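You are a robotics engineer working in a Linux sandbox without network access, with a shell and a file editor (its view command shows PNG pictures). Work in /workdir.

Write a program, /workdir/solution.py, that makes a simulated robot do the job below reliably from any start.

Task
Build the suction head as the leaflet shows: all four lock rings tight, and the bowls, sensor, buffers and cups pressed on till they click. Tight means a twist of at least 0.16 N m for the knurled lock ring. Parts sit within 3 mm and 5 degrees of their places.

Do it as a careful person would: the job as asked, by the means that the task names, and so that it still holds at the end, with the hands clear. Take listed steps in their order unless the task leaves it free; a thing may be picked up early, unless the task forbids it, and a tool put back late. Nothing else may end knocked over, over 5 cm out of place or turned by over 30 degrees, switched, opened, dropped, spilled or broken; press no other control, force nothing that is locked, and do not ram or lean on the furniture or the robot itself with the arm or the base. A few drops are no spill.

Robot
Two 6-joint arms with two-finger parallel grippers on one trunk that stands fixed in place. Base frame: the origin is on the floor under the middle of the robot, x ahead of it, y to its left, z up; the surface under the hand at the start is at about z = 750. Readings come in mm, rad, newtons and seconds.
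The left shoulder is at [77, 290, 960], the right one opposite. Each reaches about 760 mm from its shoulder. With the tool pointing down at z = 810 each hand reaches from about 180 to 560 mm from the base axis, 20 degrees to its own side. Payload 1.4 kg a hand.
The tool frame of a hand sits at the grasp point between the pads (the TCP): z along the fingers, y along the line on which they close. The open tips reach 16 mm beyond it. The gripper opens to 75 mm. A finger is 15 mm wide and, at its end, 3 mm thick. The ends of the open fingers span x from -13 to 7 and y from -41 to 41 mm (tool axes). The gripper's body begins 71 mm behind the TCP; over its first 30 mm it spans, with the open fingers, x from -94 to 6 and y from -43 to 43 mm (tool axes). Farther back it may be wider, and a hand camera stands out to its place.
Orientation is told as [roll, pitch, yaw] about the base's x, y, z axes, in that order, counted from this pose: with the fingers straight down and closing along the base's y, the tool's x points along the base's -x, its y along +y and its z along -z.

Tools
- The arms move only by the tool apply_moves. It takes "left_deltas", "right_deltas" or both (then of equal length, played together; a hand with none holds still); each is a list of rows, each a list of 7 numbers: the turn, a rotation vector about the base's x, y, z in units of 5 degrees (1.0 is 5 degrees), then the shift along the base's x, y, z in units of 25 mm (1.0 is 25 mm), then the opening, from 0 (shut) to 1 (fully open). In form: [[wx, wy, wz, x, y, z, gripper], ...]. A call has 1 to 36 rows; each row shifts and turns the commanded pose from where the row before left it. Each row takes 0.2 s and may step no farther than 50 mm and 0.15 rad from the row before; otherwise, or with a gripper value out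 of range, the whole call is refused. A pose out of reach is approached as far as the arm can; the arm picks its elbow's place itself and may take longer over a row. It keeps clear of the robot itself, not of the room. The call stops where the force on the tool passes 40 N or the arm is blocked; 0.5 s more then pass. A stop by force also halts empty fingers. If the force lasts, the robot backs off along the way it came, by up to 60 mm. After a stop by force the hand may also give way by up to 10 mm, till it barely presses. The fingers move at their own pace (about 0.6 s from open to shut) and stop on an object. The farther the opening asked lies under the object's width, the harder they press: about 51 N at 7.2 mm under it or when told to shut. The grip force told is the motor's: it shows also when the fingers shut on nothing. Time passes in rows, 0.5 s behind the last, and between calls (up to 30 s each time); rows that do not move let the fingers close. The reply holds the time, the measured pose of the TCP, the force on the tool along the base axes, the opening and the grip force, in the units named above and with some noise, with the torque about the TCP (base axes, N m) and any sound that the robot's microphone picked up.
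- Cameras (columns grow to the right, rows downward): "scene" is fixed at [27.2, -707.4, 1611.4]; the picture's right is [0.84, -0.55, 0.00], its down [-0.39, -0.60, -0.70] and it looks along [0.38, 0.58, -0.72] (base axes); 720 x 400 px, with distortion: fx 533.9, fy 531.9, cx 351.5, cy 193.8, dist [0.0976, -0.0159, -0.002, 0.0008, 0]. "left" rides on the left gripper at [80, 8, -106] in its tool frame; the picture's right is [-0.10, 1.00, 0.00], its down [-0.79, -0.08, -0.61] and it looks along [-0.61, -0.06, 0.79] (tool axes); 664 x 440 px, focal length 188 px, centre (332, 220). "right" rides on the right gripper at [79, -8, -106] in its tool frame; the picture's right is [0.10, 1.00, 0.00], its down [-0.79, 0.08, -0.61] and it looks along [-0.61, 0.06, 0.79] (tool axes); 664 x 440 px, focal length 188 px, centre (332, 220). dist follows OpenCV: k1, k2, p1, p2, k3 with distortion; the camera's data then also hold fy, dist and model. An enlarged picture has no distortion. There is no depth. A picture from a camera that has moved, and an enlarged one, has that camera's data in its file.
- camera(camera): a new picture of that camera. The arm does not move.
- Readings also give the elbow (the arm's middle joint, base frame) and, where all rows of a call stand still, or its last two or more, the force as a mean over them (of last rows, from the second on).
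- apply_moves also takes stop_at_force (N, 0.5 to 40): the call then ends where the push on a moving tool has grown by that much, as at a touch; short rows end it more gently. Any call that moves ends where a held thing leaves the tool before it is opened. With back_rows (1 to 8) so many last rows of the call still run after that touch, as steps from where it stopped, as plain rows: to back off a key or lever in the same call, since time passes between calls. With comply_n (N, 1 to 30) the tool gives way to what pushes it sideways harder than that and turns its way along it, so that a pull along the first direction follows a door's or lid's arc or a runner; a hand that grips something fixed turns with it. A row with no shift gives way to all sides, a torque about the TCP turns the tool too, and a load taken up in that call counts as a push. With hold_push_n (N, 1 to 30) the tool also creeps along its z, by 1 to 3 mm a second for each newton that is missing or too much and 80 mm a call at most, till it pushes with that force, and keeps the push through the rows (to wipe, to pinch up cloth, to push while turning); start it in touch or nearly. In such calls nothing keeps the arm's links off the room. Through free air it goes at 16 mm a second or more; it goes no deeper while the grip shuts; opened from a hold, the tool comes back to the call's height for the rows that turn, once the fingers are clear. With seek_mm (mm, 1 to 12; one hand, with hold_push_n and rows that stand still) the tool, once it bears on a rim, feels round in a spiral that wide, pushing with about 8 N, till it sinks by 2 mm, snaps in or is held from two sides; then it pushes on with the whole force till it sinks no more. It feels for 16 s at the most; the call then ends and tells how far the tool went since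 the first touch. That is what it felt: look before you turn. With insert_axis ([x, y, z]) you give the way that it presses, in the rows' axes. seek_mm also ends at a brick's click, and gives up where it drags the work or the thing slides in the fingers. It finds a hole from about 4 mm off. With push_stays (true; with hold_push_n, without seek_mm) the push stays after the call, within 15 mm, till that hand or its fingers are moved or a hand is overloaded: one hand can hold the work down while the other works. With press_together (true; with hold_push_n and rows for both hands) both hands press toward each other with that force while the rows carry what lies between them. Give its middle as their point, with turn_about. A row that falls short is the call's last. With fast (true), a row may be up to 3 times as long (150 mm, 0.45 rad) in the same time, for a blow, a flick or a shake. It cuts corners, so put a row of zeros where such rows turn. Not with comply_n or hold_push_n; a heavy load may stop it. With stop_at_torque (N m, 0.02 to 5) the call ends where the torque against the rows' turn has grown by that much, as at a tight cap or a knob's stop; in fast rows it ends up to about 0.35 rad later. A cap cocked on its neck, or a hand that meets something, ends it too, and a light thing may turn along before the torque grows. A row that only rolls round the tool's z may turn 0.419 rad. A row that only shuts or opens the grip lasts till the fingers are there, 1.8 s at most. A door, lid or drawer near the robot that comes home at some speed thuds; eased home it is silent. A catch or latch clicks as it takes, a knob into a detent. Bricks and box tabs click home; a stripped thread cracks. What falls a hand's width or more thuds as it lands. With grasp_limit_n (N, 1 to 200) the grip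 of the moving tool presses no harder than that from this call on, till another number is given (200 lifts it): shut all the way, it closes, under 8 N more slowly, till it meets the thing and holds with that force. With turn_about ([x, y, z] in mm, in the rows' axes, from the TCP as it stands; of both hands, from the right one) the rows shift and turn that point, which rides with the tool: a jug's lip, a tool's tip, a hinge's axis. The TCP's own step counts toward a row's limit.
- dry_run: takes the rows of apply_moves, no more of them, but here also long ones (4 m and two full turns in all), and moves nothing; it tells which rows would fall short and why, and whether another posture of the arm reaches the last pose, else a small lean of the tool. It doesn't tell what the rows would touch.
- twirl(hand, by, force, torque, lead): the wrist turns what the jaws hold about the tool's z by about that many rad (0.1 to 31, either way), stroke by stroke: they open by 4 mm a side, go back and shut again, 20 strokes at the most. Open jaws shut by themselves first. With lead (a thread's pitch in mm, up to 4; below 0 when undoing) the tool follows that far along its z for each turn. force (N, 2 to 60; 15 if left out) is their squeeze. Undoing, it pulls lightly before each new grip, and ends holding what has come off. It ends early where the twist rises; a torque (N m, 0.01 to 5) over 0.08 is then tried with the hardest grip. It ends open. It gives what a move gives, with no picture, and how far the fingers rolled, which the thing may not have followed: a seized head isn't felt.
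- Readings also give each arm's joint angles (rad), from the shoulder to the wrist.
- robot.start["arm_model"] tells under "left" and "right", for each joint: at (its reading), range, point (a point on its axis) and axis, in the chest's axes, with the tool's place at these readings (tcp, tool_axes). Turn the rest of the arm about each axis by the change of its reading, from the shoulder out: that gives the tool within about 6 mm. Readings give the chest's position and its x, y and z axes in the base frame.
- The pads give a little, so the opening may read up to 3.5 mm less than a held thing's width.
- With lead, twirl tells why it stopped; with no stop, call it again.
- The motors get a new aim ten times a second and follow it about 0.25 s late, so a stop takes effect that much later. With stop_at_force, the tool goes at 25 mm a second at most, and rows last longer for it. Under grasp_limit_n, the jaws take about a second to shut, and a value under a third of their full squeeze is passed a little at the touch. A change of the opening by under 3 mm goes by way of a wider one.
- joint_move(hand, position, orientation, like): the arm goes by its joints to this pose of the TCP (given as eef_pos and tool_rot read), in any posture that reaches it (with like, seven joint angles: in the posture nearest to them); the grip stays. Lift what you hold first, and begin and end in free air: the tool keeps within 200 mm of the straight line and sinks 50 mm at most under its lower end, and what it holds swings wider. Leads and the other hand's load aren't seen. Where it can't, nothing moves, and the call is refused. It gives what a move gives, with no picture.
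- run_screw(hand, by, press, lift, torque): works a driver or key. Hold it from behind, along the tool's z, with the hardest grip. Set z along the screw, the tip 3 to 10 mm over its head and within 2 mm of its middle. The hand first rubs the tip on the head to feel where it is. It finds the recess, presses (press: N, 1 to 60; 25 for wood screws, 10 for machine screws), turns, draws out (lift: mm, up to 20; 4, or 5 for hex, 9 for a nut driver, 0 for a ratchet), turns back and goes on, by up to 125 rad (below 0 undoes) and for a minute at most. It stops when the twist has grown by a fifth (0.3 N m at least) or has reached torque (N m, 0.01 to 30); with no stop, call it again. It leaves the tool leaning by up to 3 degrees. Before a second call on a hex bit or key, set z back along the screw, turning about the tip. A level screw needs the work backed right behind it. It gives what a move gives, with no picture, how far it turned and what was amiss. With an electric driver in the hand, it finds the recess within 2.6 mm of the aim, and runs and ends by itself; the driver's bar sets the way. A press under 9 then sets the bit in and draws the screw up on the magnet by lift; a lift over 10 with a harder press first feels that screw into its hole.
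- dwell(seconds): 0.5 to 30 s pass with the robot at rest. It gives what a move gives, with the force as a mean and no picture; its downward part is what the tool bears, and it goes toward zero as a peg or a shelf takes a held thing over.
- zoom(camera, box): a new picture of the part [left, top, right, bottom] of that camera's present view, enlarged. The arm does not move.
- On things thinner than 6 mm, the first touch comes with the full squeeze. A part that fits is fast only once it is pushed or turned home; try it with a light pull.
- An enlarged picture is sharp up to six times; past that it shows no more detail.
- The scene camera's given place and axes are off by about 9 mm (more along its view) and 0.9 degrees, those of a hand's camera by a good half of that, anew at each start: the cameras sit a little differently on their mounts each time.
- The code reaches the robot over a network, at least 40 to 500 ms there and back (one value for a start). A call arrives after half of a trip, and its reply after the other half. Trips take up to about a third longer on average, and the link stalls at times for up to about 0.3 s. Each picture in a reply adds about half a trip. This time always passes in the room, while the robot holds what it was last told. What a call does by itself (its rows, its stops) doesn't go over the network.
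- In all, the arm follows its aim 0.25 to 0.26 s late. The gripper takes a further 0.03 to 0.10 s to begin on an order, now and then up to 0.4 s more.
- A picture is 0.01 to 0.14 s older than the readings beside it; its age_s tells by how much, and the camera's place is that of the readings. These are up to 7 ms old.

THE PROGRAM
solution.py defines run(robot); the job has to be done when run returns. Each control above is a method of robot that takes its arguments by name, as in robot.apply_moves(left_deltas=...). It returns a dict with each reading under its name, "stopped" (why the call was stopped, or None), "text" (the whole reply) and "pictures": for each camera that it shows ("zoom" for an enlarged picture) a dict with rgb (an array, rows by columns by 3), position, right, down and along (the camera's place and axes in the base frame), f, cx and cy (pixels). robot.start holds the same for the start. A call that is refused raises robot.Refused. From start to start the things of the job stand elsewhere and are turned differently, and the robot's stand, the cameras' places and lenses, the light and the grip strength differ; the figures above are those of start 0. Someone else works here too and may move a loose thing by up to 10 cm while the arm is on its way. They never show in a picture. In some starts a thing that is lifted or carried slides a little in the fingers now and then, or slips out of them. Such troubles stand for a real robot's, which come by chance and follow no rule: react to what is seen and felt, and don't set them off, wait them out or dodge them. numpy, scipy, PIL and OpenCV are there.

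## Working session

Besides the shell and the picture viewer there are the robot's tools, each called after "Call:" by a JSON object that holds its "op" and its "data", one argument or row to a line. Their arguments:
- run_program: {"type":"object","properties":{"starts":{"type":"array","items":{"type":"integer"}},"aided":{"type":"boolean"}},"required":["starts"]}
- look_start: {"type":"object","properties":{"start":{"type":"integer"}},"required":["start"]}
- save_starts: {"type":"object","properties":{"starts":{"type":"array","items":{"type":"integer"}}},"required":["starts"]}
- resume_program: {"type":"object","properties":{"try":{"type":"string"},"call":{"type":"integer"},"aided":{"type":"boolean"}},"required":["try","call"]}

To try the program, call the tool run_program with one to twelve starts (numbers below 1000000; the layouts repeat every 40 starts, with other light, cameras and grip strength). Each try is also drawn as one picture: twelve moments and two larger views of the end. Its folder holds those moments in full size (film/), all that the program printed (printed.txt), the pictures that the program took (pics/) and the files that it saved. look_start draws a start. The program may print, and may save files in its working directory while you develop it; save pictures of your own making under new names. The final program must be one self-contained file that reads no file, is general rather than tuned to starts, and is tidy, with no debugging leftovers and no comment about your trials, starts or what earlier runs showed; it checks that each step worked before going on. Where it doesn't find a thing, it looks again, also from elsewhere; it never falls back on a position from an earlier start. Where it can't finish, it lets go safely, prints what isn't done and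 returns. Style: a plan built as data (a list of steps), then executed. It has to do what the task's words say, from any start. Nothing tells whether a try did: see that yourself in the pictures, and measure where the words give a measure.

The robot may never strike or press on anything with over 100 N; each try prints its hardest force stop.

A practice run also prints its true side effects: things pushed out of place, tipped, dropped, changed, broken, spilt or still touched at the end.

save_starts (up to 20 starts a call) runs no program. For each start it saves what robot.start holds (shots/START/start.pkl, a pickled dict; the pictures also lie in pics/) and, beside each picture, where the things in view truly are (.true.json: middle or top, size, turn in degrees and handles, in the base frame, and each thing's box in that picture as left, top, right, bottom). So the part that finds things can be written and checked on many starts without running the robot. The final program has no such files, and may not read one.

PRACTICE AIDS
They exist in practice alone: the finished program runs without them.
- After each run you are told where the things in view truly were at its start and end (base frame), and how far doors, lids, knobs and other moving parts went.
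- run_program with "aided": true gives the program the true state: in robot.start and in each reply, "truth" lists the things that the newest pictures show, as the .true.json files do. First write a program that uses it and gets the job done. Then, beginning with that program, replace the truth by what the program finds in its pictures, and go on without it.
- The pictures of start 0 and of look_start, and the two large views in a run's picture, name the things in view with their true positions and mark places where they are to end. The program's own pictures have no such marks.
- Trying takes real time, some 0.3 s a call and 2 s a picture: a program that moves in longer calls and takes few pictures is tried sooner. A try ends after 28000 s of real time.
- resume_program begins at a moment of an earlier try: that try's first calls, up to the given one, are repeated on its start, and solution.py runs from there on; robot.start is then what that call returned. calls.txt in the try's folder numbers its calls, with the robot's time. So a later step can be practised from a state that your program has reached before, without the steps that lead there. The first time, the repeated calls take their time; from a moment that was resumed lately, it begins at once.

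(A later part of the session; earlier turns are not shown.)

Call:
{"op": "run_program", "data": {
  "starts": [1002,1007,1014,1018,1025,1028,1033,1034,1035,1037]
}}

```text
start 1002: the program ran to its end; ended at 1466 s after 1017 calls; force stops 0; side effects: none; picture: runs/035_start1002/film.png
truly, at the start (base frame, mm): coil spring middle [309.0, 37.0, 775.0], turned 11.0 degrees; coil spring middle [423.0, -2.0, 775.0], turned 63.0 degrees; coil spring middle [232.0, 89.0, 763.0], turned -135.0 degrees; coil spring middle [320.0, 129.0, 775.0], turned -138.0 degrees; air filter middle [366.0, 89.0, 774.0], turned -43.0 degrees; air filter middle [256.0, -103.0, 774.0], turned -13.0 degrees; knurled lock ring middle [235.0, 219.0, 760.0], turned 146.0 degrees; suction cup middle [370.0, -345.0, 780.0], turned -90.0 degrees; knurled lock ring middle [359.0, 176.0, 769.0], turned 46.0 degrees; suction cup middle [226.0, -371.0, 765.0], turned 94.0 degrees; knurled lock ring middle [423.0, 80.0, 769.0], turned -162.0 degrees; suction cup middle [433.0, -316.0, 780.0], turned 152.0 degrees; knurled lock ring middle [355.0, -69.0, 769.0], turned 116.0 degrees; suction cup middle [500.0, -418.0, 780.0], turned 98.0 degrees; filter bowl middle [302.0, -278.0, 780.0], turned -130.0 degrees; buffer peg middle [293.0, 183.0, 790.0], turned 124.0 degrees
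truly, at the end (base frame, mm): coil spring middle [483.0, -51.0, 807.0], turned -4.0 degrees; coil spring middle [482.0, -240.0, 807.0], turned -16.0 degrees; coil spring middle [406.0, -240.0, 807.0], turned 159.0 degrees; coil spring middle [407.0, -50.0, 807.0], turned -116.0 degrees; air filter middle [475.0, -114.0, 813.0], turned -66.0 degrees; air filter middle [475.0, -176.0, 813.0], turned -28.0 degrees; knurled lock ring middle [407.0, -240.0, 828.0], turned -76.0 degrees; suction cup middle [483.0, -240.0, 855.0], turned -69.0 degrees; knurled lock ring middle [408.0, -50.0, 828.0], turned 31.0 degrees; suction cup middle [407.0, -240.0, 855.0], turned -48.0 degrees; knurled lock ring middle [484.0, -50.0, 828.0], turned -176.0 degrees; suction cup middle [484.0, -50.0, 855.0], turned -178.0 degrees; knurled lock ring middle [483.0, -240.0, 828.0], turned 124.0 degrees; suction cup middle [408.0, -50.0, 855.0], turned 151.0 degrees; filter bowl middle [475.0, -114.0, 813.0], turned -108.0 degrees; buffer peg middle [411.0, -99.0, 808.0], turned 72.0 degrees
done: look over the bench: 19 parts seen
done: slip on the spring at (38.0, 95.0): seen 0.3 mm from its seat
done: slip on the spring at (38.0, -95.0): seen 0.7 mm from its seat
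done: slip on the spring at (-38.0, 95.0): seen 0.7 mm from its seat
done: slip on the spring at (-38.0, -95.0): seen 1.6 mm from its seat
done: slip on the ring at (38.0, 95.0): seen 0.2 mm from its seat
done: tighten the ring at (38.0, 95.0): bears a twist of 0.42 N m
done: slip on the ring at (38.0, -95.0): seen 0.1 mm from its seat
done: tighten the ring at (38.0, -95.0): bears a twist of 0.39 N m
done: slip on the ring at (-38.0, 95.0): seen 0.2 mm from its seat
done: tighten the ring at (-38.0, 95.0): bears a twist of 0.49 N m
done: slip on the ring at (-38.0, -95.0): seen 0.0 mm from its seat
done: tighten the ring at (-38.0, -95.0): bears a twist of 0.35 N m
done: slip on the filter at (30.0, 31.0): seen 1.7 mm from its seat
done: slip on the filter at (30.0, -31.0): seen 0.1 mm from its seat
done: press on the bowl at (30.0, 31.0): clicked, seen 0.4 mm from its seat
done: press on the bowl at (30.0, -31.0): clicked, seen 0.7 mm from its seat
done: press on the sensor at (-34.0, 0.0): clicked, seen 2.0 mm from its seat
done: press on the buffer at (-34.0, 46.0): clicked, seen 0.3 mm from its seat
done: press on the buffer at (-34.0, -46.0): clicked, seen 0.5 mm from its seat
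done: press on the cup at (38.0, 95.0): clicked, seen 0.4 mm from its seat
done: press on the cup at (38.0, -95.0): clicked, seen 1.0 mm from its seat
done: press on the cup at (-38.0, 95.0): clicked, seen 0.7 mm from its seat
done: press on the cup at (-38.0, -95.0): clicked, seen 0.3 mm from its seat

start 1007: the program ran to its end; ended at 2006 s after 1185 calls; force stops 0; side effects: none; picture: runs/035_start1007/film.png
truly, at the start (base frame, mm): coil spring middle [493.0, -269.0, 775.0], turned 90.0 degrees; coil spring middle [598.0, -55.0, 775.0], turned -120.0 degrees; coil spring middle [663.0, -16.0, 763.0], turned -155.0 degrees; coil spring middle [425.0, -40.0, 763.0], turned 120.0 degrees; air filter middle [290.0, -168.0, 762.0], turned 74.0 degrees; air filter middle [366.0, -125.0, 774.0], turned -64.0 degrees; knurled lock ring middle [510.0, -145.0, 769.0], turned 43.0 degrees; suction cup middle [209.0, -381.0, 780.0], turned -129.0 degrees; knurled lock ring middle [528.0, -11.0, 769.0], turned -135.0 degrees; knurled lock ring middle [355.0, -171.0, 769.0], turned -132.0 degrees; suction cup middle [286.0, -608.0, 780.0], turned 145.0 degrees; knurled lock ring middle [434.0, -91.0, 769.0], turned 61.0 degrees; suction cup middle [165.0, -738.0, 768.0], turned 18.0 degrees; filter bowl middle [238.0, -509.0, 780.0], turned -56.0 degrees; buffer peg middle [623.0, -127.0, 790.0], turned -53.0 degrees; filter bowl middle [304.0, -530.0, 780.0], turned 53.0 degrees
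truly, at the end (base frame, mm): coil spring middle [482.0, -342.0, 807.0], turned 65.0 degrees; coil spring middle [349.0, -476.0, 807.0], turned -103.0 degrees; coil spring middle [294.0, -422.0, 807.0], turned 126.0 degrees; coil spring middle [429.0, -288.0, 807.0], turned -16.0 degrees; air filter middle [388.0, -425.0, 813.0], turned 93.0 degrees; air filter middle [432.0, -382.0, 813.0], turned -102.0 degrees; knurled lock ring middle [483.0, -342.0, 828.0], turned 20.0 degrees; suction cup middle [483.0, -342.0, 855.0], turned 96.0 degrees; knurled lock ring middle [295.0, -422.0, 828.0], turned 165.0 degrees; suction cup middle [295.0, -422.0, 855.0], turned -9.0 degrees; knurled lock ring middle [348.0, -476.0, 828.0], turned 138.0 degrees; suction cup middle [348.0, -476.0, 855.0], turned 175.0 degrees; knurled lock ring middle [430.0, -288.0, 828.0], turned 8.0 degrees; suction cup middle [430.0, -288.0, 855.0], turned 105.0 degrees; filter bowl middle [388.0, -425.0, 813.0], turned -34.0 degrees; buffer peg middle [332.0, -390.0, 808.0], turned -104.0 degrees
done: look over the bench: 18 parts seen
done: slip on the spring at (38.0, 95.0): seen 1.1 mm from its seat
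slip on the spring at (38.0, -95.0): the spring is gone from its place
done: slip on the spring at (38.0, -95.0): seen 1.0 mm from its seat
done: slip on the spring at (-38.0, 95.0): seen 0.8 mm from its seat
done: slip on the spring at (-38.0, -95.0): seen 1.3 mm from its seat
done: slip on the ring at (38.0, 95.0): seen 0.3 mm from its seat
done: tighten the ring at (38.0, 95.0): bears a twist of 0.44 N m
done: slip on the ring at (38.0, -95.0): seen 0.1 mm from its seat
done: tighten the ring at (38.0, -95.0): bears a twist of 0.50 N m
done: slip on the ring at (-38.0, 95.0): seen 0.6 mm from its seat
done: tighten the ring at (-38.0, 95.0): bears a twist of 0.43 N m
done: slip on the ring at (-38.0, -95.0): seen 0.0 mm from its seat
done: tighten the ring at (-38.0, -95.0): bears a twist of 0.50 N m
done: slip on the filter at (30.0, 31.0): seen 0.5 mm from its seat
done: slip on the filter at (30.0, -31.0): seen 0.7 mm from its seat
done: press on the bowl at (30.0, 31.0): clicked, seen 0.2 mm from its seat
done: press on the bowl at (30.0, -31.0): clicked, seen 0.7 mm from its seat
done: press on the sensor at (-34.0, 0.0): clicked, seen 0.2 mm from its seat
done: press on the buffer at (-34.0, 46.0): clicked, seen 1.1 mm from its seat
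done: press on the buffer at (-34.0, -46.0): clicked, seen 0.3 mm from its seat
done: press on the cup at (38.0, 95.0): clicked, seen 0.2 mm from its seat
done: press on the cup at (38.0, -95.0): clicked, seen 0.0 mm from its seat
done: press on the cup at (-38.0, 95.0): clicked, seen 0.1 mm from its seat
press on the cup at (-38.0, -95.0): no loose cup is to be seen
done: press on the cup at (-38.0, -95.0): clicked, seen 0.4 mm from its seat

start 1014: the program ran to its end; ended at 1708 s after 1139 calls; force stops 0; side effects: none; picture: runs/035_start1014/film.png
truly, at the start (base frame, mm): coil spring middle [444.0, 374.0, 757.0], turned 1.0 degrees; coil spring middle [502.0, 383.0, 763.0], turned 127.0 degrees; coil spring middle [560.0, 212.0, 775.0], turned -113.0 degrees; coil spring middle [336.0, 103.0, 763.0], turned -148.0 degrees; air filter middle [359.0, 255.0, 774.0], turned -107.0 degrees; air filter middle [352.0, 324.0, 774.0], turned -169.0 degrees; knurled lock ring middle [436.0, -33.0, 769.0], turned -61.0 degrees; suction cup middle [326.0, -146.0, 765.0], turned -78.0 degrees; knurled lock ring middle [368.0, 205.0, 769.0], turned -44.0 degrees; suction cup middle [417.0, -282.0, 780.0], turned -23.0 degrees; knurled lock ring middle [417.0, 263.0, 769.0], turned -126.0 degrees; suction cup middle [529.0, -390.0, 780.0], turned 50.0 degrees; knurled lock ring middle [523.0, 312.0, 769.0], turned -171.0 degrees; suction cup middle [631.0, -366.0, 780.0], turned -39.0 degrees; filter bowl middle [433.0, -173.0, 780.0], turned -38.0 degrees; buffer peg middle [482.0, 318.0, 790.0], turned -119.0 degrees
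truly, at the end (base frame, mm): coil spring middle [506.0, -140.0, 807.0], turned 166.0 degrees; coil spring middle [507.0, 50.0, 807.0], turned 51.0 degrees; coil spring middle [583.0, 50.0, 807.0], turned 158.0 degrees; coil spring middle [583.0, -140.0, 807.0], turned -138.0 degrees; air filter middle [575.0, -14.0, 813.0], turned -149.0 degrees; air filter middle [575.0, -77.0, 813.0], turned -159.0 degrees; knurled lock ring middle [583.0, 50.0, 828.0], turned -24.0 degrees; suction cup middle [506.0, -140.0, 855.0], turned -146.0 degrees; knurled lock ring middle [583.0, -140.0, 828.0], turned -81.0 degrees; suction cup middle [583.0, 50.0, 855.0], turned 30.0 degrees; knurled lock ring middle [507.0, 50.0, 828.0], turned -172.0 degrees; suction cup middle [583.0, -140.0, 855.0], turned 72.0 degrees; knurled lock ring middle [507.0, -140.0, 828.0], turned -20.0 degrees; suction cup middle [507.0, 50.0, 855.0], turned -1.0 degrees; filter bowl middle [575.0, -14.0, 813.0], turned -8.0 degrees; buffer peg middle [511.0, -91.0, 808.0], turned -126.0 degrees
done: look over the bench: 19 parts seen
done: slip on the spring at (38.0, 95.0): seen 0.7 mm from its seat
done: slip on the spring at (38.0, -95.0): seen 0.2 mm from its seat
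done: slip on the spring at (-38.0, 95.0): seen 0.8 mm from its seat
done: slip on the spring at (-38.0, -95.0): seen 0.4 mm from its seat
done: slip on the ring at (38.0, 95.0): seen 0.2 mm from its seat
done: tighten the ring at (38.0, 95.0): bears a twist of 0.54 N m
done: slip on the ring at (38.0, -95.0): seen 0.1 mm from its seat
done: tighten the ring at (38.0, -95.0): bears a twist of 0.34 N m
slip on the ring at (-38.0, 95.0): the arm was stopped in row 11 (left hand): the held thing left the tool; the commanded pose is now the measured one
done: slip on the ring at (-38.0, 95.0): seen 0.2 mm from its seat
done: tighten the ring at (-38.0, 95.0): bears a twist of 0.44 N m
done: slip on the ring at (-38.0, -95.0): seen 0.1 mm from its seat
done: tighten the ring at (-38.0, -95.0): bears a twist of 0.42 N m
done: slip on the filter at (30.0, 31.0): seen 0.3 mm from its seat
done: slip on the filter at (30.0, -31.0): seen 0.0 mm from its seat
done: press on the bowl at (30.0, 31.0): clicked, seen 0.1 mm from its seat
done: press on the bowl at (30.0, -31.0): clicked, seen 0.2 mm from its seat
done: press on the sensor at (-34.0, 0.0): clicked, seen 0.3 mm from its seat
done: press on the buffer at (-34.0, 46.0): clicked, seen 0.2 mm from its seat
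done: press on the buffer at (-34.0, -46.0): clicked, seen 0.2 mm from its seat
done: press on the cup at (38.0, 95.0): clicked, seen 1.3 mm from its seat
done: press on the cup at (38.0, -95.0): clicked, seen 0.2 mm from its seat
done: press on the cup at (-38.0, 95.0): clicked, seen 0.0 mm from its seat
done: press on the cup at (-38.0, -95.0): clicked, seen 2.0 mm from its seat

start 1018: the program ran to its end; ended at 1403 s after 955 calls; force stops 0; side effects: none; picture: runs/035_start1018/film.png
truly, at the start (base frame, mm): coil spring middle [220.0, 217.0, 757.0], turned 83.0 degrees; coil spring middle [322.0, -169.0, 775.0], turned 33.0 degrees; coil spring middle [274.0, 21.0, 775.0], turned -80.0 degrees; coil spring middle [383.0, 272.0, 757.0], turned 0.0 degrees; air filter middle [234.0, -202.0, 762.0], turned -87.0 degrees; air filter middle [343.0, -53.0, 774.0], turned 107.0 degrees; knurled lock ring middle [292.0, 277.0, 757.0], turned -36.0 degrees; suction cup middle [224.0, -255.0, 765.0], turned -88.0 degrees; knurled lock ring middle [336.0, 118.0, 769.0], turned 147.0 degrees; suction cup middle [310.0, -432.0, 780.0], turned -42.0 degrees; knurled lock ring middle [421.0, 299.0, 757.0], turned -23.0 degrees; suction cup middle [545.0, -371.0, 768.0], turned 176.0 degrees; knurled lock ring middle [343.0, 268.0, 757.0], turned -161.0 degrees; suction cup middle [530.0, -503.0, 780.0], turned -132.0 degrees; filter bowl middle [295.0, -316.0, 780.0], turned -126.0 degrees; buffer peg middle [355.0, -239.0, 790.0], turned 124.0 degrees
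truly, at the end (base frame, mm): coil spring middle [406.0, -240.0, 807.0], turned -142.0 degrees; coil spring middle [482.0, -241.0, 807.0], turned 47.0 degrees; coil spring middle [483.0, -51.0, 807.0], turned -106.0 degrees; coil spring middle [407.0, -50.0, 807.0], turned 45.0 degrees; air filter middle [475.0, -177.0, 813.0], turned 12.0 degrees; air filter middle [475.0, -114.0, 813.0], turned 50.0 degrees; knurled lock ring middle [482.0, -240.0, 828.0], turned -111.0 degrees; suction cup middle [406.0, -240.0, 855.0], turned 116.0 degrees; knurled lock ring middle [483.0, -50.0, 828.0], turned 124.0 degrees; suction cup middle [483.0, -50.0, 855.0], turned 26.0 degrees; knurled lock ring middle [407.0, -50.0, 828.0], turned -68.0 degrees; suction cup middle [482.0, -240.0, 855.0], turned -180.0 degrees; knurled lock ring middle [406.0, -240.0, 828.0], turned 124.0 degrees; suction cup middle [407.0, -50.0, 855.0], turned -80.0 degrees; filter bowl middle [475.0, -114.0, 813.0], turned -96.0 degrees; buffer peg middle [411.0, -99.0, 808.0], turned 131.0 degrees
done: look over the bench: 19 parts seen
done: slip on the spring at (38.0, 95.0): seen 1.0 mm from its seat
done: slip on the spring at (38.0, -95.0): seen 0.6 mm from its seat
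done: slip on the spring at (-38.0, 95.0): seen 0.3 mm from its seat
done: slip on the spring at (-38.0, -95.0): seen 0.3 mm from its seat
done: slip on the ring at (38.0, 95.0): seen 0.2 mm from its seat
done: tighten the ring at (38.0, 95.0): bears a twist of 0.58 N m
done: slip on the ring at (38.0, -95.0): seen 0.7 mm from its seat
done: tighten the ring at (38.0, -95.0): bears a twist of 0.48 N m
done: slip on the ring at (-38.0, 95.0): seen 0.1 mm from its seat
done: tighten the ring at (-38.0, 95.0): bears a twist of 0.44 N m
done: slip on the ring at (-38.0, -95.0): seen 0.1 mm from its seat
done: tighten the ring at (-38.0, -95.0): bears a twist of 0.41 N m
done: slip on the filter at (30.0, 31.0): seen 0.7 mm from its seat
done: slip on the filter at (30.0, -31.0): seen 0.3 mm from its seat
done: press on the bowl at (30.0, 31.0): clicked, seen 0.2 mm from its seat
done: press on the bowl at (30.0, -31.0): clicked, seen 0.5 mm from its seat
done: press on the sensor at (-34.0, 0.0): clicked, seen 0.7 mm from its seat
done: press on the buffer at (-34.0, 46.0): clicked, seen 0.3 mm from its seat
done: press on the buffer at (-34.0, -46.0): clicked, seen 1.4 mm from its seat
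done: press on the cup at (38.0, 95.0): clicked, seen 0.6 mm from its seat
done: press on the cup at (38.0, -95.0): clicked, seen 0.0 mm from its seat
done: press on the cup at (-38.0, 95.0): clicked, seen 0.3 mm from its seat
done: press on the cup at (-38.0, -95.0): clicked, seen 0.4 mm from its seat

start 1025: the program ran to its end; ended at 1466 s after 961 calls; force stops 0; side effects: none; picture: runs/035_start1025/film.png
truly, at the start (base frame, mm): coil spring middle [323.0, -32.0, 775.0], turned -32.0 degrees; coil spring middle [180.0, -51.0, 757.0], turned -90.0 degrees; coil spring middle [407.0, 240.0, 763.0], turned 81.0 degrees; coil spring middle [256.0, 171.0, 775.0], turned 126.0 degrees; air filter middle [276.0, -128.0, 774.0], turned -73.0 degrees; air filter middle [239.0, -110.0, 774.0], turned -112.0 degrees; knurled lock ring middle [203.0, 162.0, 769.0], turned 75.0 degrees; suction cup middle [281.0, -365.0, 780.0], turned -9.0 degrees; knurled lock ring middle [383.0, 28.0, 769.0], turned -48.0 degrees; suction cup middle [360.0, -391.0, 780.0], turned 1.0 degrees; knurled lock ring middle [367.0, 141.0, 769.0], turned 21.0 degrees; suction cup middle [314.0, -617.0, 765.0], turned 116.0 degrees; knurled lock ring middle [303.0, 204.0, 769.0], turned -91.0 degrees; suction cup middle [453.0, -460.0, 780.0], turned 28.0 degrees; filter bowl middle [458.0, -393.0, 780.0], turned -180.0 degrees; buffer peg middle [284.0, -194.0, 790.0], turned 44.0 degrees
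truly, at the end (base frame, mm): coil spring middle [432.0, -100.0, 807.0], turned -54.0 degrees; coil spring middle [356.0, -290.0, 807.0], turned -117.0 degrees; coil spring middle [357.0, -99.0, 807.0], turned 44.0 degrees; coil spring middle [432.0, -291.0, 807.0], turned 35.0 degrees; air filter middle [425.0, -165.0, 813.0], turned -56.0 degrees; air filter middle [425.0, -226.0, 813.0], turned 164.0 degrees; knurled lock ring middle [357.0, -290.0, 828.0], turned 75.0 degrees; suction cup middle [433.0, -290.0, 855.0], turned 6.0 degrees; knurled lock ring middle [433.0, -100.0, 828.0], turned -100.0 degrees; suction cup middle [433.0, -100.0, 855.0], turned 38.0 degrees; knurled lock ring middle [433.0, -290.0, 828.0], turned -39.0 degrees; suction cup middle [356.0, -290.0, 855.0], turned -118.0 degrees; knurled lock ring middle [357.0, -100.0, 828.0], turned -98.0 degrees; suction cup middle [357.0, -100.0, 855.0], turned 88.0 degrees; filter bowl middle [425.0, -164.0, 813.0], turned -150.0 degrees; buffer peg middle [361.0, -149.0, 808.0], turned 44.0 degrees
done: look over the bench: 19 parts seen
done: slip on the spring at (38.0, 95.0): seen 0.3 mm from its seat
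done: slip on the spring at (38.0, -95.0): seen 0.7 mm from its seat
done: slip on the spring at (-38.0, 95.0): seen 0.3 mm from its seat
done: slip on the spring at (-38.0, -95.0): seen 0.5 mm from its seat
done: slip on the ring at (38.0, 95.0): seen 0.4 mm from its seat
done: tighten the ring at (38.0, 95.0): bears a twist of 0.42 N m
done: slip on the ring at (38.0, -95.0): seen 0.3 mm from its seat
done: tighten the ring at (38.0, -95.0): bears a twist of 0.31 N m
done: slip on the ring at (-38.0, 95.0): seen 0.2 mm from its seat
done: tighten the ring at (-38.0, 95.0): bears a twist of 0.33 N m
done: slip on the ring at (-38.0, -95.0): seen 0.1 mm from its seat
done: tighten the ring at (-38.0, -95.0): bears a twist of 0.36 N m
done: slip on the filter at (30.0, 31.0): seen 0.7 mm from its seat
done: slip on the filter at (30.0, -31.0): seen 0.4 mm from its seat
done: press on the bowl at (30.0, 31.0): clicked, seen 0.2 mm from its seat
done: press on the bowl at (30.0, -31.0): clicked, seen 0.6 mm from its seat
done: press on the sensor at (-34.0, 0.0): clicked, seen 0.2 mm from its seat
done: press on the buffer at (-34.0, 46.0): clicked, seen 0.5 mm from its seat
done: press on the buffer at (-34.0, -46.0): clicked, seen 1.0 mm from its seat
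done: press on the cup at (38.0, 95.0): clicked, seen 0.3 mm from its seat
done: press on the cup at (38.0, -95.0): clicked, seen 0.1 mm from its seat
done: press on the cup at (-38.0, 95.0): clicked, seen 0.5 mm from its seat
done: press on the cup at (-38.0, -95.0): clicked, seen 0.4 mm from its seat

start 1028: the program ran to its end; ended at 1484 s after 961 calls; force stops 0; side effects: none; picture: runs/035_start1028/film.png
truly, at the start (base frame, mm): coil spring middle [279.0, 142.0, 757.0], turned -89.0 degrees; coil spring middle [351.0, 209.0, 775.0], turned -96.0 degrees; coil spring middle [372.0, 387.0, 763.0], turned 147.0 degrees; coil spring middle [310.0, 190.0, 775.0], turned 121.0 degrees; air filter middle [336.0, 102.0, 774.0], turned 77.0 degrees; air filter middle [375.0, 18.0, 774.0], turned -77.0 degrees; knurled lock ring middle [312.0, -141.0, 769.0], turned 158.0 degrees; suction cup middle [303.0, -238.0, 780.0], turned 3.0 degrees; knurled lock ring middle [369.0, 161.0, 769.0], turned -60.0 degrees; suction cup middle [299.0, -301.0, 780.0], turned -15.0 degrees; knurled lock ring middle [364.0, 312.0, 769.0], turned 10.0 degrees; suction cup middle [382.0, -349.0, 780.0], turned 162.0 degrees; knurled lock ring middle [462.0, 241.0, 769.0], turned 8.0 degrees; suction cup middle [577.0, -362.0, 780.0], turned 111.0 degrees; filter bowl middle [524.0, -286.0, 780.0], turned 48.0 degrees; buffer peg middle [304.0, -186.0, 790.0], turned 85.0 degrees
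truly, at the end (base frame, mm): coil spring middle [457.0, -141.0, 807.0], turned 7.0 degrees; coil spring middle [533.0, 49.0, 807.0], turned -119.0 degrees; coil spring middle [532.0, -141.0, 807.0], turned 76.0 degrees; air filter middle [525.0, -14.0, 813.0], turned 51.0 degrees; air filter middle [524.0, -77.0, 813.0], turned -50.0 degrees; knurled lock ring middle [532.0, -140.0, 828.0], turned 9.0 degrees; suction cup middle [458.0, 50.0, 855.0], turned 18.0 degrees; knurled lock ring middle [458.0, 50.0, 828.0], turned -22.0 degrees; suction cup middle [457.0, -140.0, 855.0], turned 7.0 degrees; knurled lock ring middle [456.0, -140.0, 828.0], turned -70.0 degrees; suction cup middle [534.0, 49.0, 855.0], turned -138.0 degrees; knurled lock ring middle [534.0, 49.0, 828.0], turned -8.0 degrees; suction cup middle [533.0, -140.0, 855.0], turned 141.0 degrees; filter bowl middle [525.0, -76.0, 813.0], turned 21.0 degrees; buffer peg middle [461.0, -91.0, 808.0], turned 78.0 degrees; filter bowl middle [525.0, -14.0, 813.0], turned -32.0 degrees
done: look over the bench: 19 parts seen
done: slip on the spring at (38.0, 95.0): seen 0.6 mm from its seat
done: slip on the spring at (38.0, -95.0): seen 0.5 mm from its seat
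done: slip on the spring at (-38.0, 95.0): seen 0.7 mm from its seat
done: slip on the spring at (-38.0, -95.0): seen 2.3 mm from its seat
done: slip on the ring at (38.0, 95.0): seen 0.1 mm from its seat
done: tighten the ring at (38.0, 95.0): bears a twist of 0.47 N m
done: slip on the ring at (38.0, -95.0): seen 0.4 mm from its seat
done: tighten the ring at (38.0, -95.0): bears a twist of 0.33 N m
done: slip on the ring at (-38.0, 95.0): seen 0.1 mm from its seat
done: tighten the ring at (-38.0, 95.0): bears a twist of 0.38 N m
done: slip on the ring at (-38.0, -95.0): seen 0.3 mm from its seat
done: tighten the ring at (-38.0, -95.0): bears a twist of 0.45 N m
done: slip on the filter at (30.0, 31.0): seen 1.0 mm from its seat
done: slip on the filter at (30.0, -31.0): seen 0.6 mm from its seat
done: press on the bowl at (30.0, 31.0): clicked, seen 1.4 mm from its seat
press on the bowl at (30.0, -31.0): the bowl is gone from its place
done: press on the bowl at (30.0, -31.0): clicked, seen 0.3 mm from its seat
done: press on the sensor at (-34.0, 0.0): clicked, seen 0.9 mm from its seat
done: press on the buffer at (-34.0, 46.0): clicked, seen 1.7 mm from its seat
done: press on the buffer at (-34.0, -46.0): clicked, seen 0.3 mm from its seat
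done: press on the cup at (38.0, 95.0): clicked, seen 0.0 mm from its seat
done: press on the cup at (38.0, -95.0): clicked, seen 0.2 mm from its seat
done: press on the cup at (-38.0, 95.0): clicked, seen 0.2 mm from its seat
done: press on the cup at (-38.0, -95.0): clicked, seen 0.6 mm from its seat

start 1033: the program ran to its end; ended at 1702 s after 1199 calls; force stops 0; side effects: none; picture: runs/035_start1033/film.png
truly, at the start (base frame, mm): coil spring middle [518.0, 76.0, 775.0], turned -96.0 degrees; coil spring middle [426.0, 48.0, 775.0], turned -170.0 degrees; coil spring middle [354.0, 206.0, 775.0], turned -77.0 degrees; coil spring middle [507.0, 216.0, 775.0], turned -134.0 degrees; air filter middle [434.0, -103.0, 774.0], turned 121.0 degrees; air filter middle [410.0, 265.0, 774.0], turned 162.0 degrees; knurled lock ring middle [556.0, 316.0, 760.0], turned 2.0 degrees; suction cup middle [372.0, 18.0, 780.0], turned 173.0 degrees; knurled lock ring middle [379.0, 164.0, 769.0], turned 166.0 degrees; suction cup middle [370.0, -212.0, 780.0], turned 107.0 degrees; knurled lock ring middle [501.0, 318.0, 760.0], turned -60.0 degrees; suction cup middle [376.0, -428.0, 780.0], turned 135.0 degrees; knurled lock ring middle [550.0, 212.0, 769.0], turned 161.0 degrees; suction cup middle [662.0, -468.0, 765.0], turned 112.0 degrees; filter bowl middle [683.0, -349.0, 766.0], turned -93.0 degrees; buffer peg middle [492.0, -354.0, 790.0], turned -136.0 degrees
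truly, at the end (base frame, mm): coil spring middle [584.0, 0.0, 807.0], turned -67.0 degrees; coil spring middle [582.0, -190.0, 807.0], turned 159.0 degrees; coil spring middle [506.0, -190.0, 807.0], turned -122.0 degrees; air filter middle [575.0, -64.0, 813.0], turned 142.0 degrees; air filter middle [575.0, -126.0, 813.0], turned 137.0 degrees; knurled lock ring middle [583.0, -190.0, 828.0], turned -72.0 degrees; suction cup middle [583.0, 0.0, 855.0], turned 158.0 degrees; knurled lock ring middle [583.0, 0.0, 828.0], turned 136.0 degrees; suction cup middle [583.0, -190.0, 855.0], turned 100.0 degrees; suction cup middle [507.0, 0.0, 855.0], turned -157.0 degrees; knurled lock ring middle [507.0, -190.0, 828.0], turned -171.0 degrees; suction cup middle [506.0, -190.0, 855.0], turned 138.0 degrees; filter bowl middle [575.0, -126.0, 813.0], turned -176.0 degrees; buffer peg middle [511.0, -141.0, 808.0], turned -114.0 degrees; filter bowl middle [575.0, -64.0, 813.0], turned -110.0 degrees; buffer peg middle [511.0, -49.0, 808.0], turned -180.0 degrees
done: look over the bench: 19 parts seen
done: slip on the spring at (38.0, 95.0): seen 0.8 mm from its seat
done: slip on the spring at (38.0, -95.0): seen 0.9 mm from its seat
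done: slip on the spring at (-38.0, 95.0): seen 0.3 mm from its seat
done: slip on the spring at (-38.0, -95.0): seen 0.3 mm from its seat
done: slip on the ring at (38.0, 95.0): seen 0.1 mm from its seat
tighten the ring at (38.0, 95.0): the fingers did not shut on the ring
done: tighten the ring at (38.0, 95.0): bears a twist of 0.33 N m
slip on the ring at (38.0, -95.0): the ring is not between the fingers
done: slip on the ring at (38.0, -95.0): seen 0.1 mm from its seat
done: tighten the ring at (38.0, -95.0): bears a twist of 0.31 N m
done: slip on the ring at (-38.0, 95.0): seen 0.1 mm from its seat
done: tighten the ring at (-38.0, 95.0): bears a twist of 0.31 N m
slip on the ring at (-38.0, -95.0): the ring is gone from its place
done: slip on the ring at (-38.0, -95.0): seen 0.3 mm from its seat
done: tighten the ring at (-38.0, -95.0): bears a twist of 0.37 N m
done: slip on the filter at (30.0, 31.0): seen 0.1 mm from its seat
done: slip on the filter at (30.0, -31.0): seen 0.0 mm from its seat
done: press on the bowl at (30.0, 31.0): clicked, seen 0.4 mm from its seat
done: press on the bowl at (30.0, -31.0): clicked, seen 0.2 mm from its seat
done: press on the sensor at (-34.0, 0.0): clicked, seen 0.3 mm from its seat
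done: press on the buffer at (-34.0, 46.0): clicked, seen 0.3 mm from its seat
done: press on the buffer at (-34.0, -46.0): clicked, seen 0.3 mm from its seat
done: press on the cup at (38.0, 95.0): clicked, seen 1.3 mm from its seat
done: press on the cup at (38.0, -95.0): clicked, seen 0.1 mm from its seat
done: press on the cup at (-38.0, 95.0): clicked, seen 0.5 mm from its seat
done: press on the cup at (-38.0, -95.0): clicked, seen 0.4 mm from its seat

start 1034: the program ran to its end; ended at 1941 s after 1173 calls; force stops 0; side effects: none; picture: runs/035_start1034/film.png
truly, at the start (base frame, mm): coil spring middle [323.0, 234.0, 757.0], turned 90.0 degrees; coil spring middle [436.0, 74.0, 775.0], turned 39.0 degrees; coil spring middle [426.0, 155.0, 775.0], turned 66.0 degrees; coil spring middle [539.0, 77.0, 775.0], turned -36.0 degrees; air filter middle [412.0, 349.0, 762.0], turned -162.0 degrees; air filter middle [328.0, -36.0, 759.0], turned -90.0 degrees; knurled lock ring middle [541.0, 287.0, 769.0], turned 172.0 degrees; suction cup middle [408.0, -378.0, 780.0], turned -86.0 degrees; knurled lock ring middle [452.0, -24.0, 769.0], turned -45.0 degrees; suction cup middle [357.0, -148.0, 780.0], turned 7.0 degrees; knurled lock ring middle [360.0, 82.0, 769.0], turned 92.0 degrees; suction cup middle [495.0, -439.0, 780.0], turned 58.0 degrees; knurled lock ring middle [549.0, 235.0, 769.0], turned 179.0 degrees; suction cup middle [560.0, -262.0, 780.0], turned -143.0 degrees; filter bowl middle [410.0, -189.0, 780.0], turned -3.0 degrees; buffer peg middle [406.0, 229.0, 790.0], turned -68.0 degrees
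truly, at the end (base frame, mm): coil spring middle [507.0, -190.0, 807.0], turned -87.0 degrees; coil spring middle [508.0, 0.0, 807.0], turned 93.0 degrees; coil spring middle [583.0, -191.0, 807.0], turned 37.0 degrees; coil spring middle [584.0, 0.0, 807.0], turned -23.0 degrees; air filter middle [575.0, -64.0, 813.0], turned 145.0 degrees; air filter middle [575.0, -126.0, 813.0], turned 122.0 degrees; knurled lock ring middle [507.0, -190.0, 828.0], turned 172.0 degrees; suction cup middle [583.0, -190.0, 856.0], turned -56.0 degrees; knurled lock ring middle [584.0, 0.0, 828.0], turned -30.0 degrees; suction cup middle [507.0, -190.0, 855.0], turned -8.0 degrees; knurled lock ring middle [583.0, -190.0, 828.0], turned -11.0 degrees; suction cup middle [508.0, 0.0, 855.0], turned 111.0 degrees; knurled lock ring middle [508.0, 0.0, 828.0], turned 82.0 degrees; suction cup middle [584.0, 0.0, 855.0], turned -127.0 degrees; filter bowl middle [576.0, -64.0, 813.0], turned 20.0 degrees; buffer peg middle [511.0, -141.0, 808.0], turned -135.0 degrees
done: look over the bench: 19 parts seen
done: slip on the spring at (38.0, 95.0): seen 0.9 mm from its seat
slip on the spring at (38.0, -95.0): the spring is gone from its place
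done: slip on the spring at (38.0, -95.0): seen 0.1 mm from its seat
done: slip on the spring at (-38.0, 95.0): seen 0.3 mm from its seat
done: slip on the spring at (-38.0, -95.0): seen 0.1 mm from its seat
done: slip on the ring at (38.0, 95.0): seen 0.3 mm from its seat
done: tighten the ring at (38.0, 95.0): bears a twist of 0.35 N m
done: slip on the ring at (38.0, -95.0): seen 0.2 mm from its seat
done: tighten the ring at (38.0, -95.0): bears a twist of 0.38 N m
done: slip on the ring at (-38.0, 95.0): seen 0.1 mm from its seat
done: tighten the ring at (-38.0, 95.0): bears a twist of 0.41 N m
done: slip on the ring at (-38.0, -95.0): seen 0.1 mm from its seat
done: tighten the ring at (-38.0, -95.0): bears a twist of 0.38 N m
done: slip on the filter at (30.0, 31.0): seen 0.4 mm from its seat
done: slip on the filter at (30.0, -31.0): seen 0.0 mm from its seat
done: press on the bowl at (30.0, 31.0): clicked, seen 0.4 mm from its seat
done: press on the bowl at (30.0, -31.0): clicked, seen 0.2 mm from its seat
done: press on the sensor at (-34.0, 0.0): clicked, seen 0.1 mm from its seat
done: press on the buffer at (-34.0, 46.0): clicked, seen 0.3 mm from its seat
done: press on the buffer at (-34.0, -46.0): clicked, seen 0.2 mm from its seat
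done: press on the cup at (38.0, 95.0): clicked, seen 0.4 mm from its seat
done: press on the cup at (38.0, -95.0): clicked, seen 1.3 mm from its seat
done: press on the cup at (-38.0, 95.0): clicked, seen 0.0 mm from its seat
done: press on the cup at (-38.0, -95.0): clicked, seen 0.2 mm from its seat

start 1035: the program ran to its end; ended at 1550 s after 955 calls; force stops 0; side effects: none; picture: runs/035_start1035/film.png
truly, at the start (base frame, mm): coil spring middle [446.0, 235.0, 775.0], turned -106.0 degrees; coil spring middle [323.0, 188.0, 775.0], turned -116.0 degrees; coil spring middle [393.0, -109.0, 775.0], turned -80.0 degrees; coil spring middle [379.0, 274.0, 763.0], turned -71.0 degrees; air filter middle [494.0, 280.0, 762.0], turned 94.0 degrees; air filter middle [279.0, 201.0, 762.0], turned 25.0 degrees; knurled lock ring middle [356.0, 13.0, 769.0], turned 160.0 degrees; suction cup middle [498.0, -408.0, 780.0], turned 78.0 degrees; knurled lock ring middle [285.0, 18.0, 760.0], turned -29.0 degrees; suction cup middle [421.0, -454.0, 780.0], turned -44.0 degrees; knurled lock ring middle [277.0, -54.0, 757.0], turned -154.0 degrees; suction cup middle [277.0, -415.0, 765.0], turned 80.0 degrees; knurled lock ring middle [402.0, -59.0, 769.0], turned 46.0 degrees; suction cup middle [549.0, -509.0, 780.0], turned -122.0 degrees; filter bowl middle [382.0, -202.0, 780.0], turned 78.0 degrees; buffer peg middle [471.0, 202.0, 790.0], turned 93.0 degrees
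truly, at the end (base frame, mm): coil spring middle [457.0, -50.0, 807.0], turned -101.0 degrees; coil spring middle [532.0, -240.0, 807.0], turned -176.0 degrees; coil spring middle [532.0, -50.0, 807.0], turned -88.0 degrees; coil spring middle [457.0, -240.0, 807.0], turned -48.0 degrees; air filter middle [525.0, -175.0, 813.0], turned 60.0 degrees; air filter middle [525.0, -114.0, 813.0], turned -11.0 degrees; knurled lock ring middle [533.0, -240.0, 828.0], turned 115.0 degrees; suction cup middle [533.0, -50.0, 855.0], turned 116.0 degrees; knurled lock ring middle [457.0, -240.0, 828.0], turned -145.0 degrees; suction cup middle [533.0, -240.0, 855.0], turned -15.0 degrees; knurled lock ring middle [457.0, -50.0, 828.0], turned 138.0 degrees; suction cup middle [457.0, -240.0, 855.0], turned -44.0 degrees; knurled lock ring middle [533.0, -50.0, 828.0], turned 30.0 degrees; suction cup middle [457.0, -50.0, 855.0], turned -62.0 degrees; filter bowl middle [525.0, -114.0, 813.0], turned 56.0 degrees; buffer peg middle [461.0, -191.0, 808.0], turned 56.0 degrees
done: look over the bench: 19 parts seen
done: slip on the spring at (38.0, 95.0): seen 0.1 mm from its seat
done: slip on the spring at (38.0, -95.0): seen 0.9 mm from its seat
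done: slip on the spring at (-38.0, 95.0): seen 0.7 mm from its seat
done: slip on the spring at (-38.0, -95.0): seen 0.2 mm from its seat
done: slip on the ring at (38.0, 95.0): seen 0.2 mm from its seat
done: tighten the ring at (38.0, 95.0): bears a twist of 0.32 N m
done: slip on the ring at (38.0, -95.0): seen 0.3 mm from its seat
done: tighten the ring at (38.0, -95.0): bears a twist of 0.37 N m
done: slip on the ring at (-38.0, 95.0): seen 0.5 mm from its seat
done: tighten the ring at (-38.0, 95.0): bears a twist of 0.52 N m
done: slip on the ring at (-38.0, -95.0): seen 0.3 mm from its seat
done: tighten the ring at (-38.0, -95.0): bears a twist of 0.39 N m
slip on the filter at (30.0, 31.0): the filter is not between the fingers
done: slip on the filter at (30.0, 31.0): seen 0.1 mm from its seat
slip on the filter at (30.0, -31.0): the filter is gone from its place
done: slip on the filter at (30.0, -31.0): seen 0.2 mm from its seat
done: press on the bowl at (30.0, 31.0): clicked, seen 0.3 mm from its seat
done: press on the bowl at (30.0, -31.0): clicked, seen 0.0 mm from its seat
done: press on the sensor at (-34.0, 0.0): clicked, seen 0.1 mm from its seat
done: press on the buffer at (-34.0, 46.0): clicked, seen 1.0 mm from its seat
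done: press on the buffer at (-34.0, -46.0): clicked, seen 0.2 mm from its seat
done: press on the cup at (38.0, 95.0): clicked, seen 0.3 mm from its seat
done: press on the cup at (38.0, -95.0): clicked, seen 0.3 mm from its seat
done: press on the cup at (-38.0, 95.0): clicked, seen 1.3 mm from its seat
done: press on the cup at (-38.0, -95.0): clicked, seen 1.0 mm from its seat

start 1037: the program ran to its end; ended at 1509 s after 910 calls; force stops 0; side effects: none; picture: runs/035_start1037/film.png
truly, at the start (base frame, mm): coil spring middle [435.0, 253.0, 775.0], turned 85.0 degrees; coil spring middle [444.0, 155.0, 775.0], turned -9.0 degrees; coil spring middle [382.0, 216.0, 775.0], turned 65.0 degrees; coil spring middle [290.0, 428.0, 763.0], turned -130.0 degrees; air filter middle [229.0, 137.0, 762.0], turned -109.0 degrees; air filter middle [288.0, 149.0, 774.0], turned -103.0 degrees; knurled lock ring middle [305.0, 314.0, 769.0], turned -86.0 degrees; suction cup middle [250.0, -160.0, 780.0], turned -150.0 degrees; knurled lock ring middle [232.0, -30.0, 760.0], turned -82.0 degrees; suction cup middle [328.0, -81.0, 780.0], turned -106.0 degrees; knurled lock ring middle [343.0, 212.0, 769.0], turned -68.0 degrees; suction cup middle [439.0, -392.0, 780.0], turned 17.0 degrees; knurled lock ring middle [232.0, 260.0, 757.0], turned -55.0 degrees; suction cup middle [485.0, -280.0, 780.0], turned 0.0 degrees; filter bowl middle [500.0, -212.0, 780.0], turned -16.0 degrees; buffer peg middle [328.0, 28.0, 790.0], turned -117.0 degrees
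truly, at the end (base frame, mm): coil spring middle [407.0, 100.0, 807.0], turned 32.0 degrees; coil spring middle [483.0, -89.0, 807.0], turned 16.0 degrees; coil spring middle [483.0, 100.0, 807.0], turned 50.0 degrees; coil spring middle [406.0, -90.0, 807.0], turned 103.0 degrees; air filter middle [475.0, -26.0, 813.0], turned 100.0 degrees; air filter middle [475.0, 36.0, 813.0], turned -122.0 degrees; knurled lock ring middle [483.0, -90.0, 828.0], turned 169.0 degrees; suction cup middle [408.0, 100.0, 855.0], turned -113.0 degrees; knurled lock ring middle [408.0, 100.0, 828.0], turned 134.0 degrees; suction cup middle [484.0, 100.0, 855.0], turned -77.0 degrees; knurled lock ring middle [484.0, 100.0, 828.0], turned -83.0 degrees; suction cup middle [407.0, -90.0, 855.0], turned 62.0 degrees; knurled lock ring middle [407.0, -90.0, 828.0], turned 141.0 degrees; suction cup middle [483.0, -90.0, 855.0], turned 22.0 degrees; filter bowl middle [475.0, 36.0, 813.0], turned 7.0 degrees; buffer peg middle [411.0, 51.0, 808.0], turned -146.0 degrees
done: look over the bench: 19 parts seen
done: slip on the spring at (38.0, 95.0): seen 0.9 mm from its seat
done: slip on the spring at (38.0, -95.0): seen 0.7 mm from its seat
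done: slip on the spring at (-38.0, 95.0): seen 0.3 mm from its seat
done: slip on the spring at (-38.0, -95.0): seen 0.7 mm from its seat
done: slip on the ring at (38.0, 95.0): seen 0.3 mm from its seat
done: tighten the ring at (38.0, 95.0): bears a twist of 0.40 N m
done: slip on the ring at (38.0, -95.0): seen 0.2 mm from its seat
done: tighten the ring at (38.0, -95.0): bears a twist of 0.36 N m
done: slip on the ring at (-38.0, 95.0): seen 0.6 mm from its seat
done: tighten the ring at (-38.0, 95.0): bears a twist of 0.40 N m
done: slip on the ring at (-38.0, -95.0): seen 0.0 mm from its seat
done: tighten the ring at (-38.0, -95.0): bears a twist of 0.34 N m
done: slip on the filter at (30.0, 31.0): seen 0.3 mm from its seat
done: slip on the filter at (30.0, -31.0): seen 1.0 mm from its seat
done: press on the bowl at (30.0, 31.0): clicked, seen 0.1 mm from its seat
done: press on the bowl at (30.0, -31.0): clicked, seen 0.2 mm from its seat
done: press on the sensor at (-34.0, 0.0): clicked, seen 1.6 mm from its seat
done: press on the buffer at (-34.0, 46.0): clicked, seen 0.1 mm from its seat
done: press on the buffer at (-34.0, -46.0): clicked, seen 0.3 mm from its seat
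done: press on the cup at (38.0, 95.0): clicked, seen 0.8 mm from its seat
done: press on the cup at (38.0, -95.0): clicked, seen 0.2 mm from its seat
done: press on the cup at (-38.0, 95.0): clicked, seen 0.5 mm from its seat
done: press on the cup at (-38.0, -95.0): clicked, seen 0.4 mm from its seat
```

```bash
cd /workdir; md5sum solution.py final_035.py runs/035_start1002/solution.py; for d in runs/035_*; do echo $d done $(grep -c '^done' $d/printed.txt) notdone $(grep -c '^not done' $d/printed.txt) pics $(ls $d/pics/*.png | wc -l); done; ls runs/035_start1007/film; python -c "
from PIL import Image
import glob
print(Image.open('runs/035_start1007/film.png').size,[Image.open(f).size for f in sorted(glob.glob('runs/035_start1007/film/*.png'))][-3:])"; ls runs/035_start1007/pics | tail -6
```

```text
3a3804c3eebcb5a3ccfff02354bc57db  solution.py
3a3804c3eebcb5a3ccfff02354bc57db  final_035.py
3a3804c3eebcb5a3ccfff02354bc57db  runs/035_start1002/solution.py
runs/035_start1002 done 24 notdone 0 pics 265
runs/035_start1007 done 24 notdone 0 pics 395
runs/035_start1014 done 24 notdone 0 pics 280
runs/035_start1018 done 24 notdone 0 pics 268
runs/035_start1025 done 24 notdone 0 pics 258
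runs/035_start1028 done 24 notdone 0 pics 261
runs/035_start1033 done 24 notdone 0 pics 291
runs/035_start1034 done 24 notdone 0 pics 285
runs/035_start1035 done 24 notdone 0 pics 255
runs/035_start1037 done 24 notdone 0 pics 240
00_0s.png
01_44s.png
02_114s.png
03_198s.png
04_306s.png
05_485s.png
06_666s.png
07_1024s.png
08_1199s.png
09_1401s.png
10_1728s.png
11_2006s.png
(1280, 1000) [(640, 400), (640, 400), (640, 400)]
995_zoom.json
995_zoom.png
997_left.json
997_left.png
998_zoom.json
998_zoom.png
```

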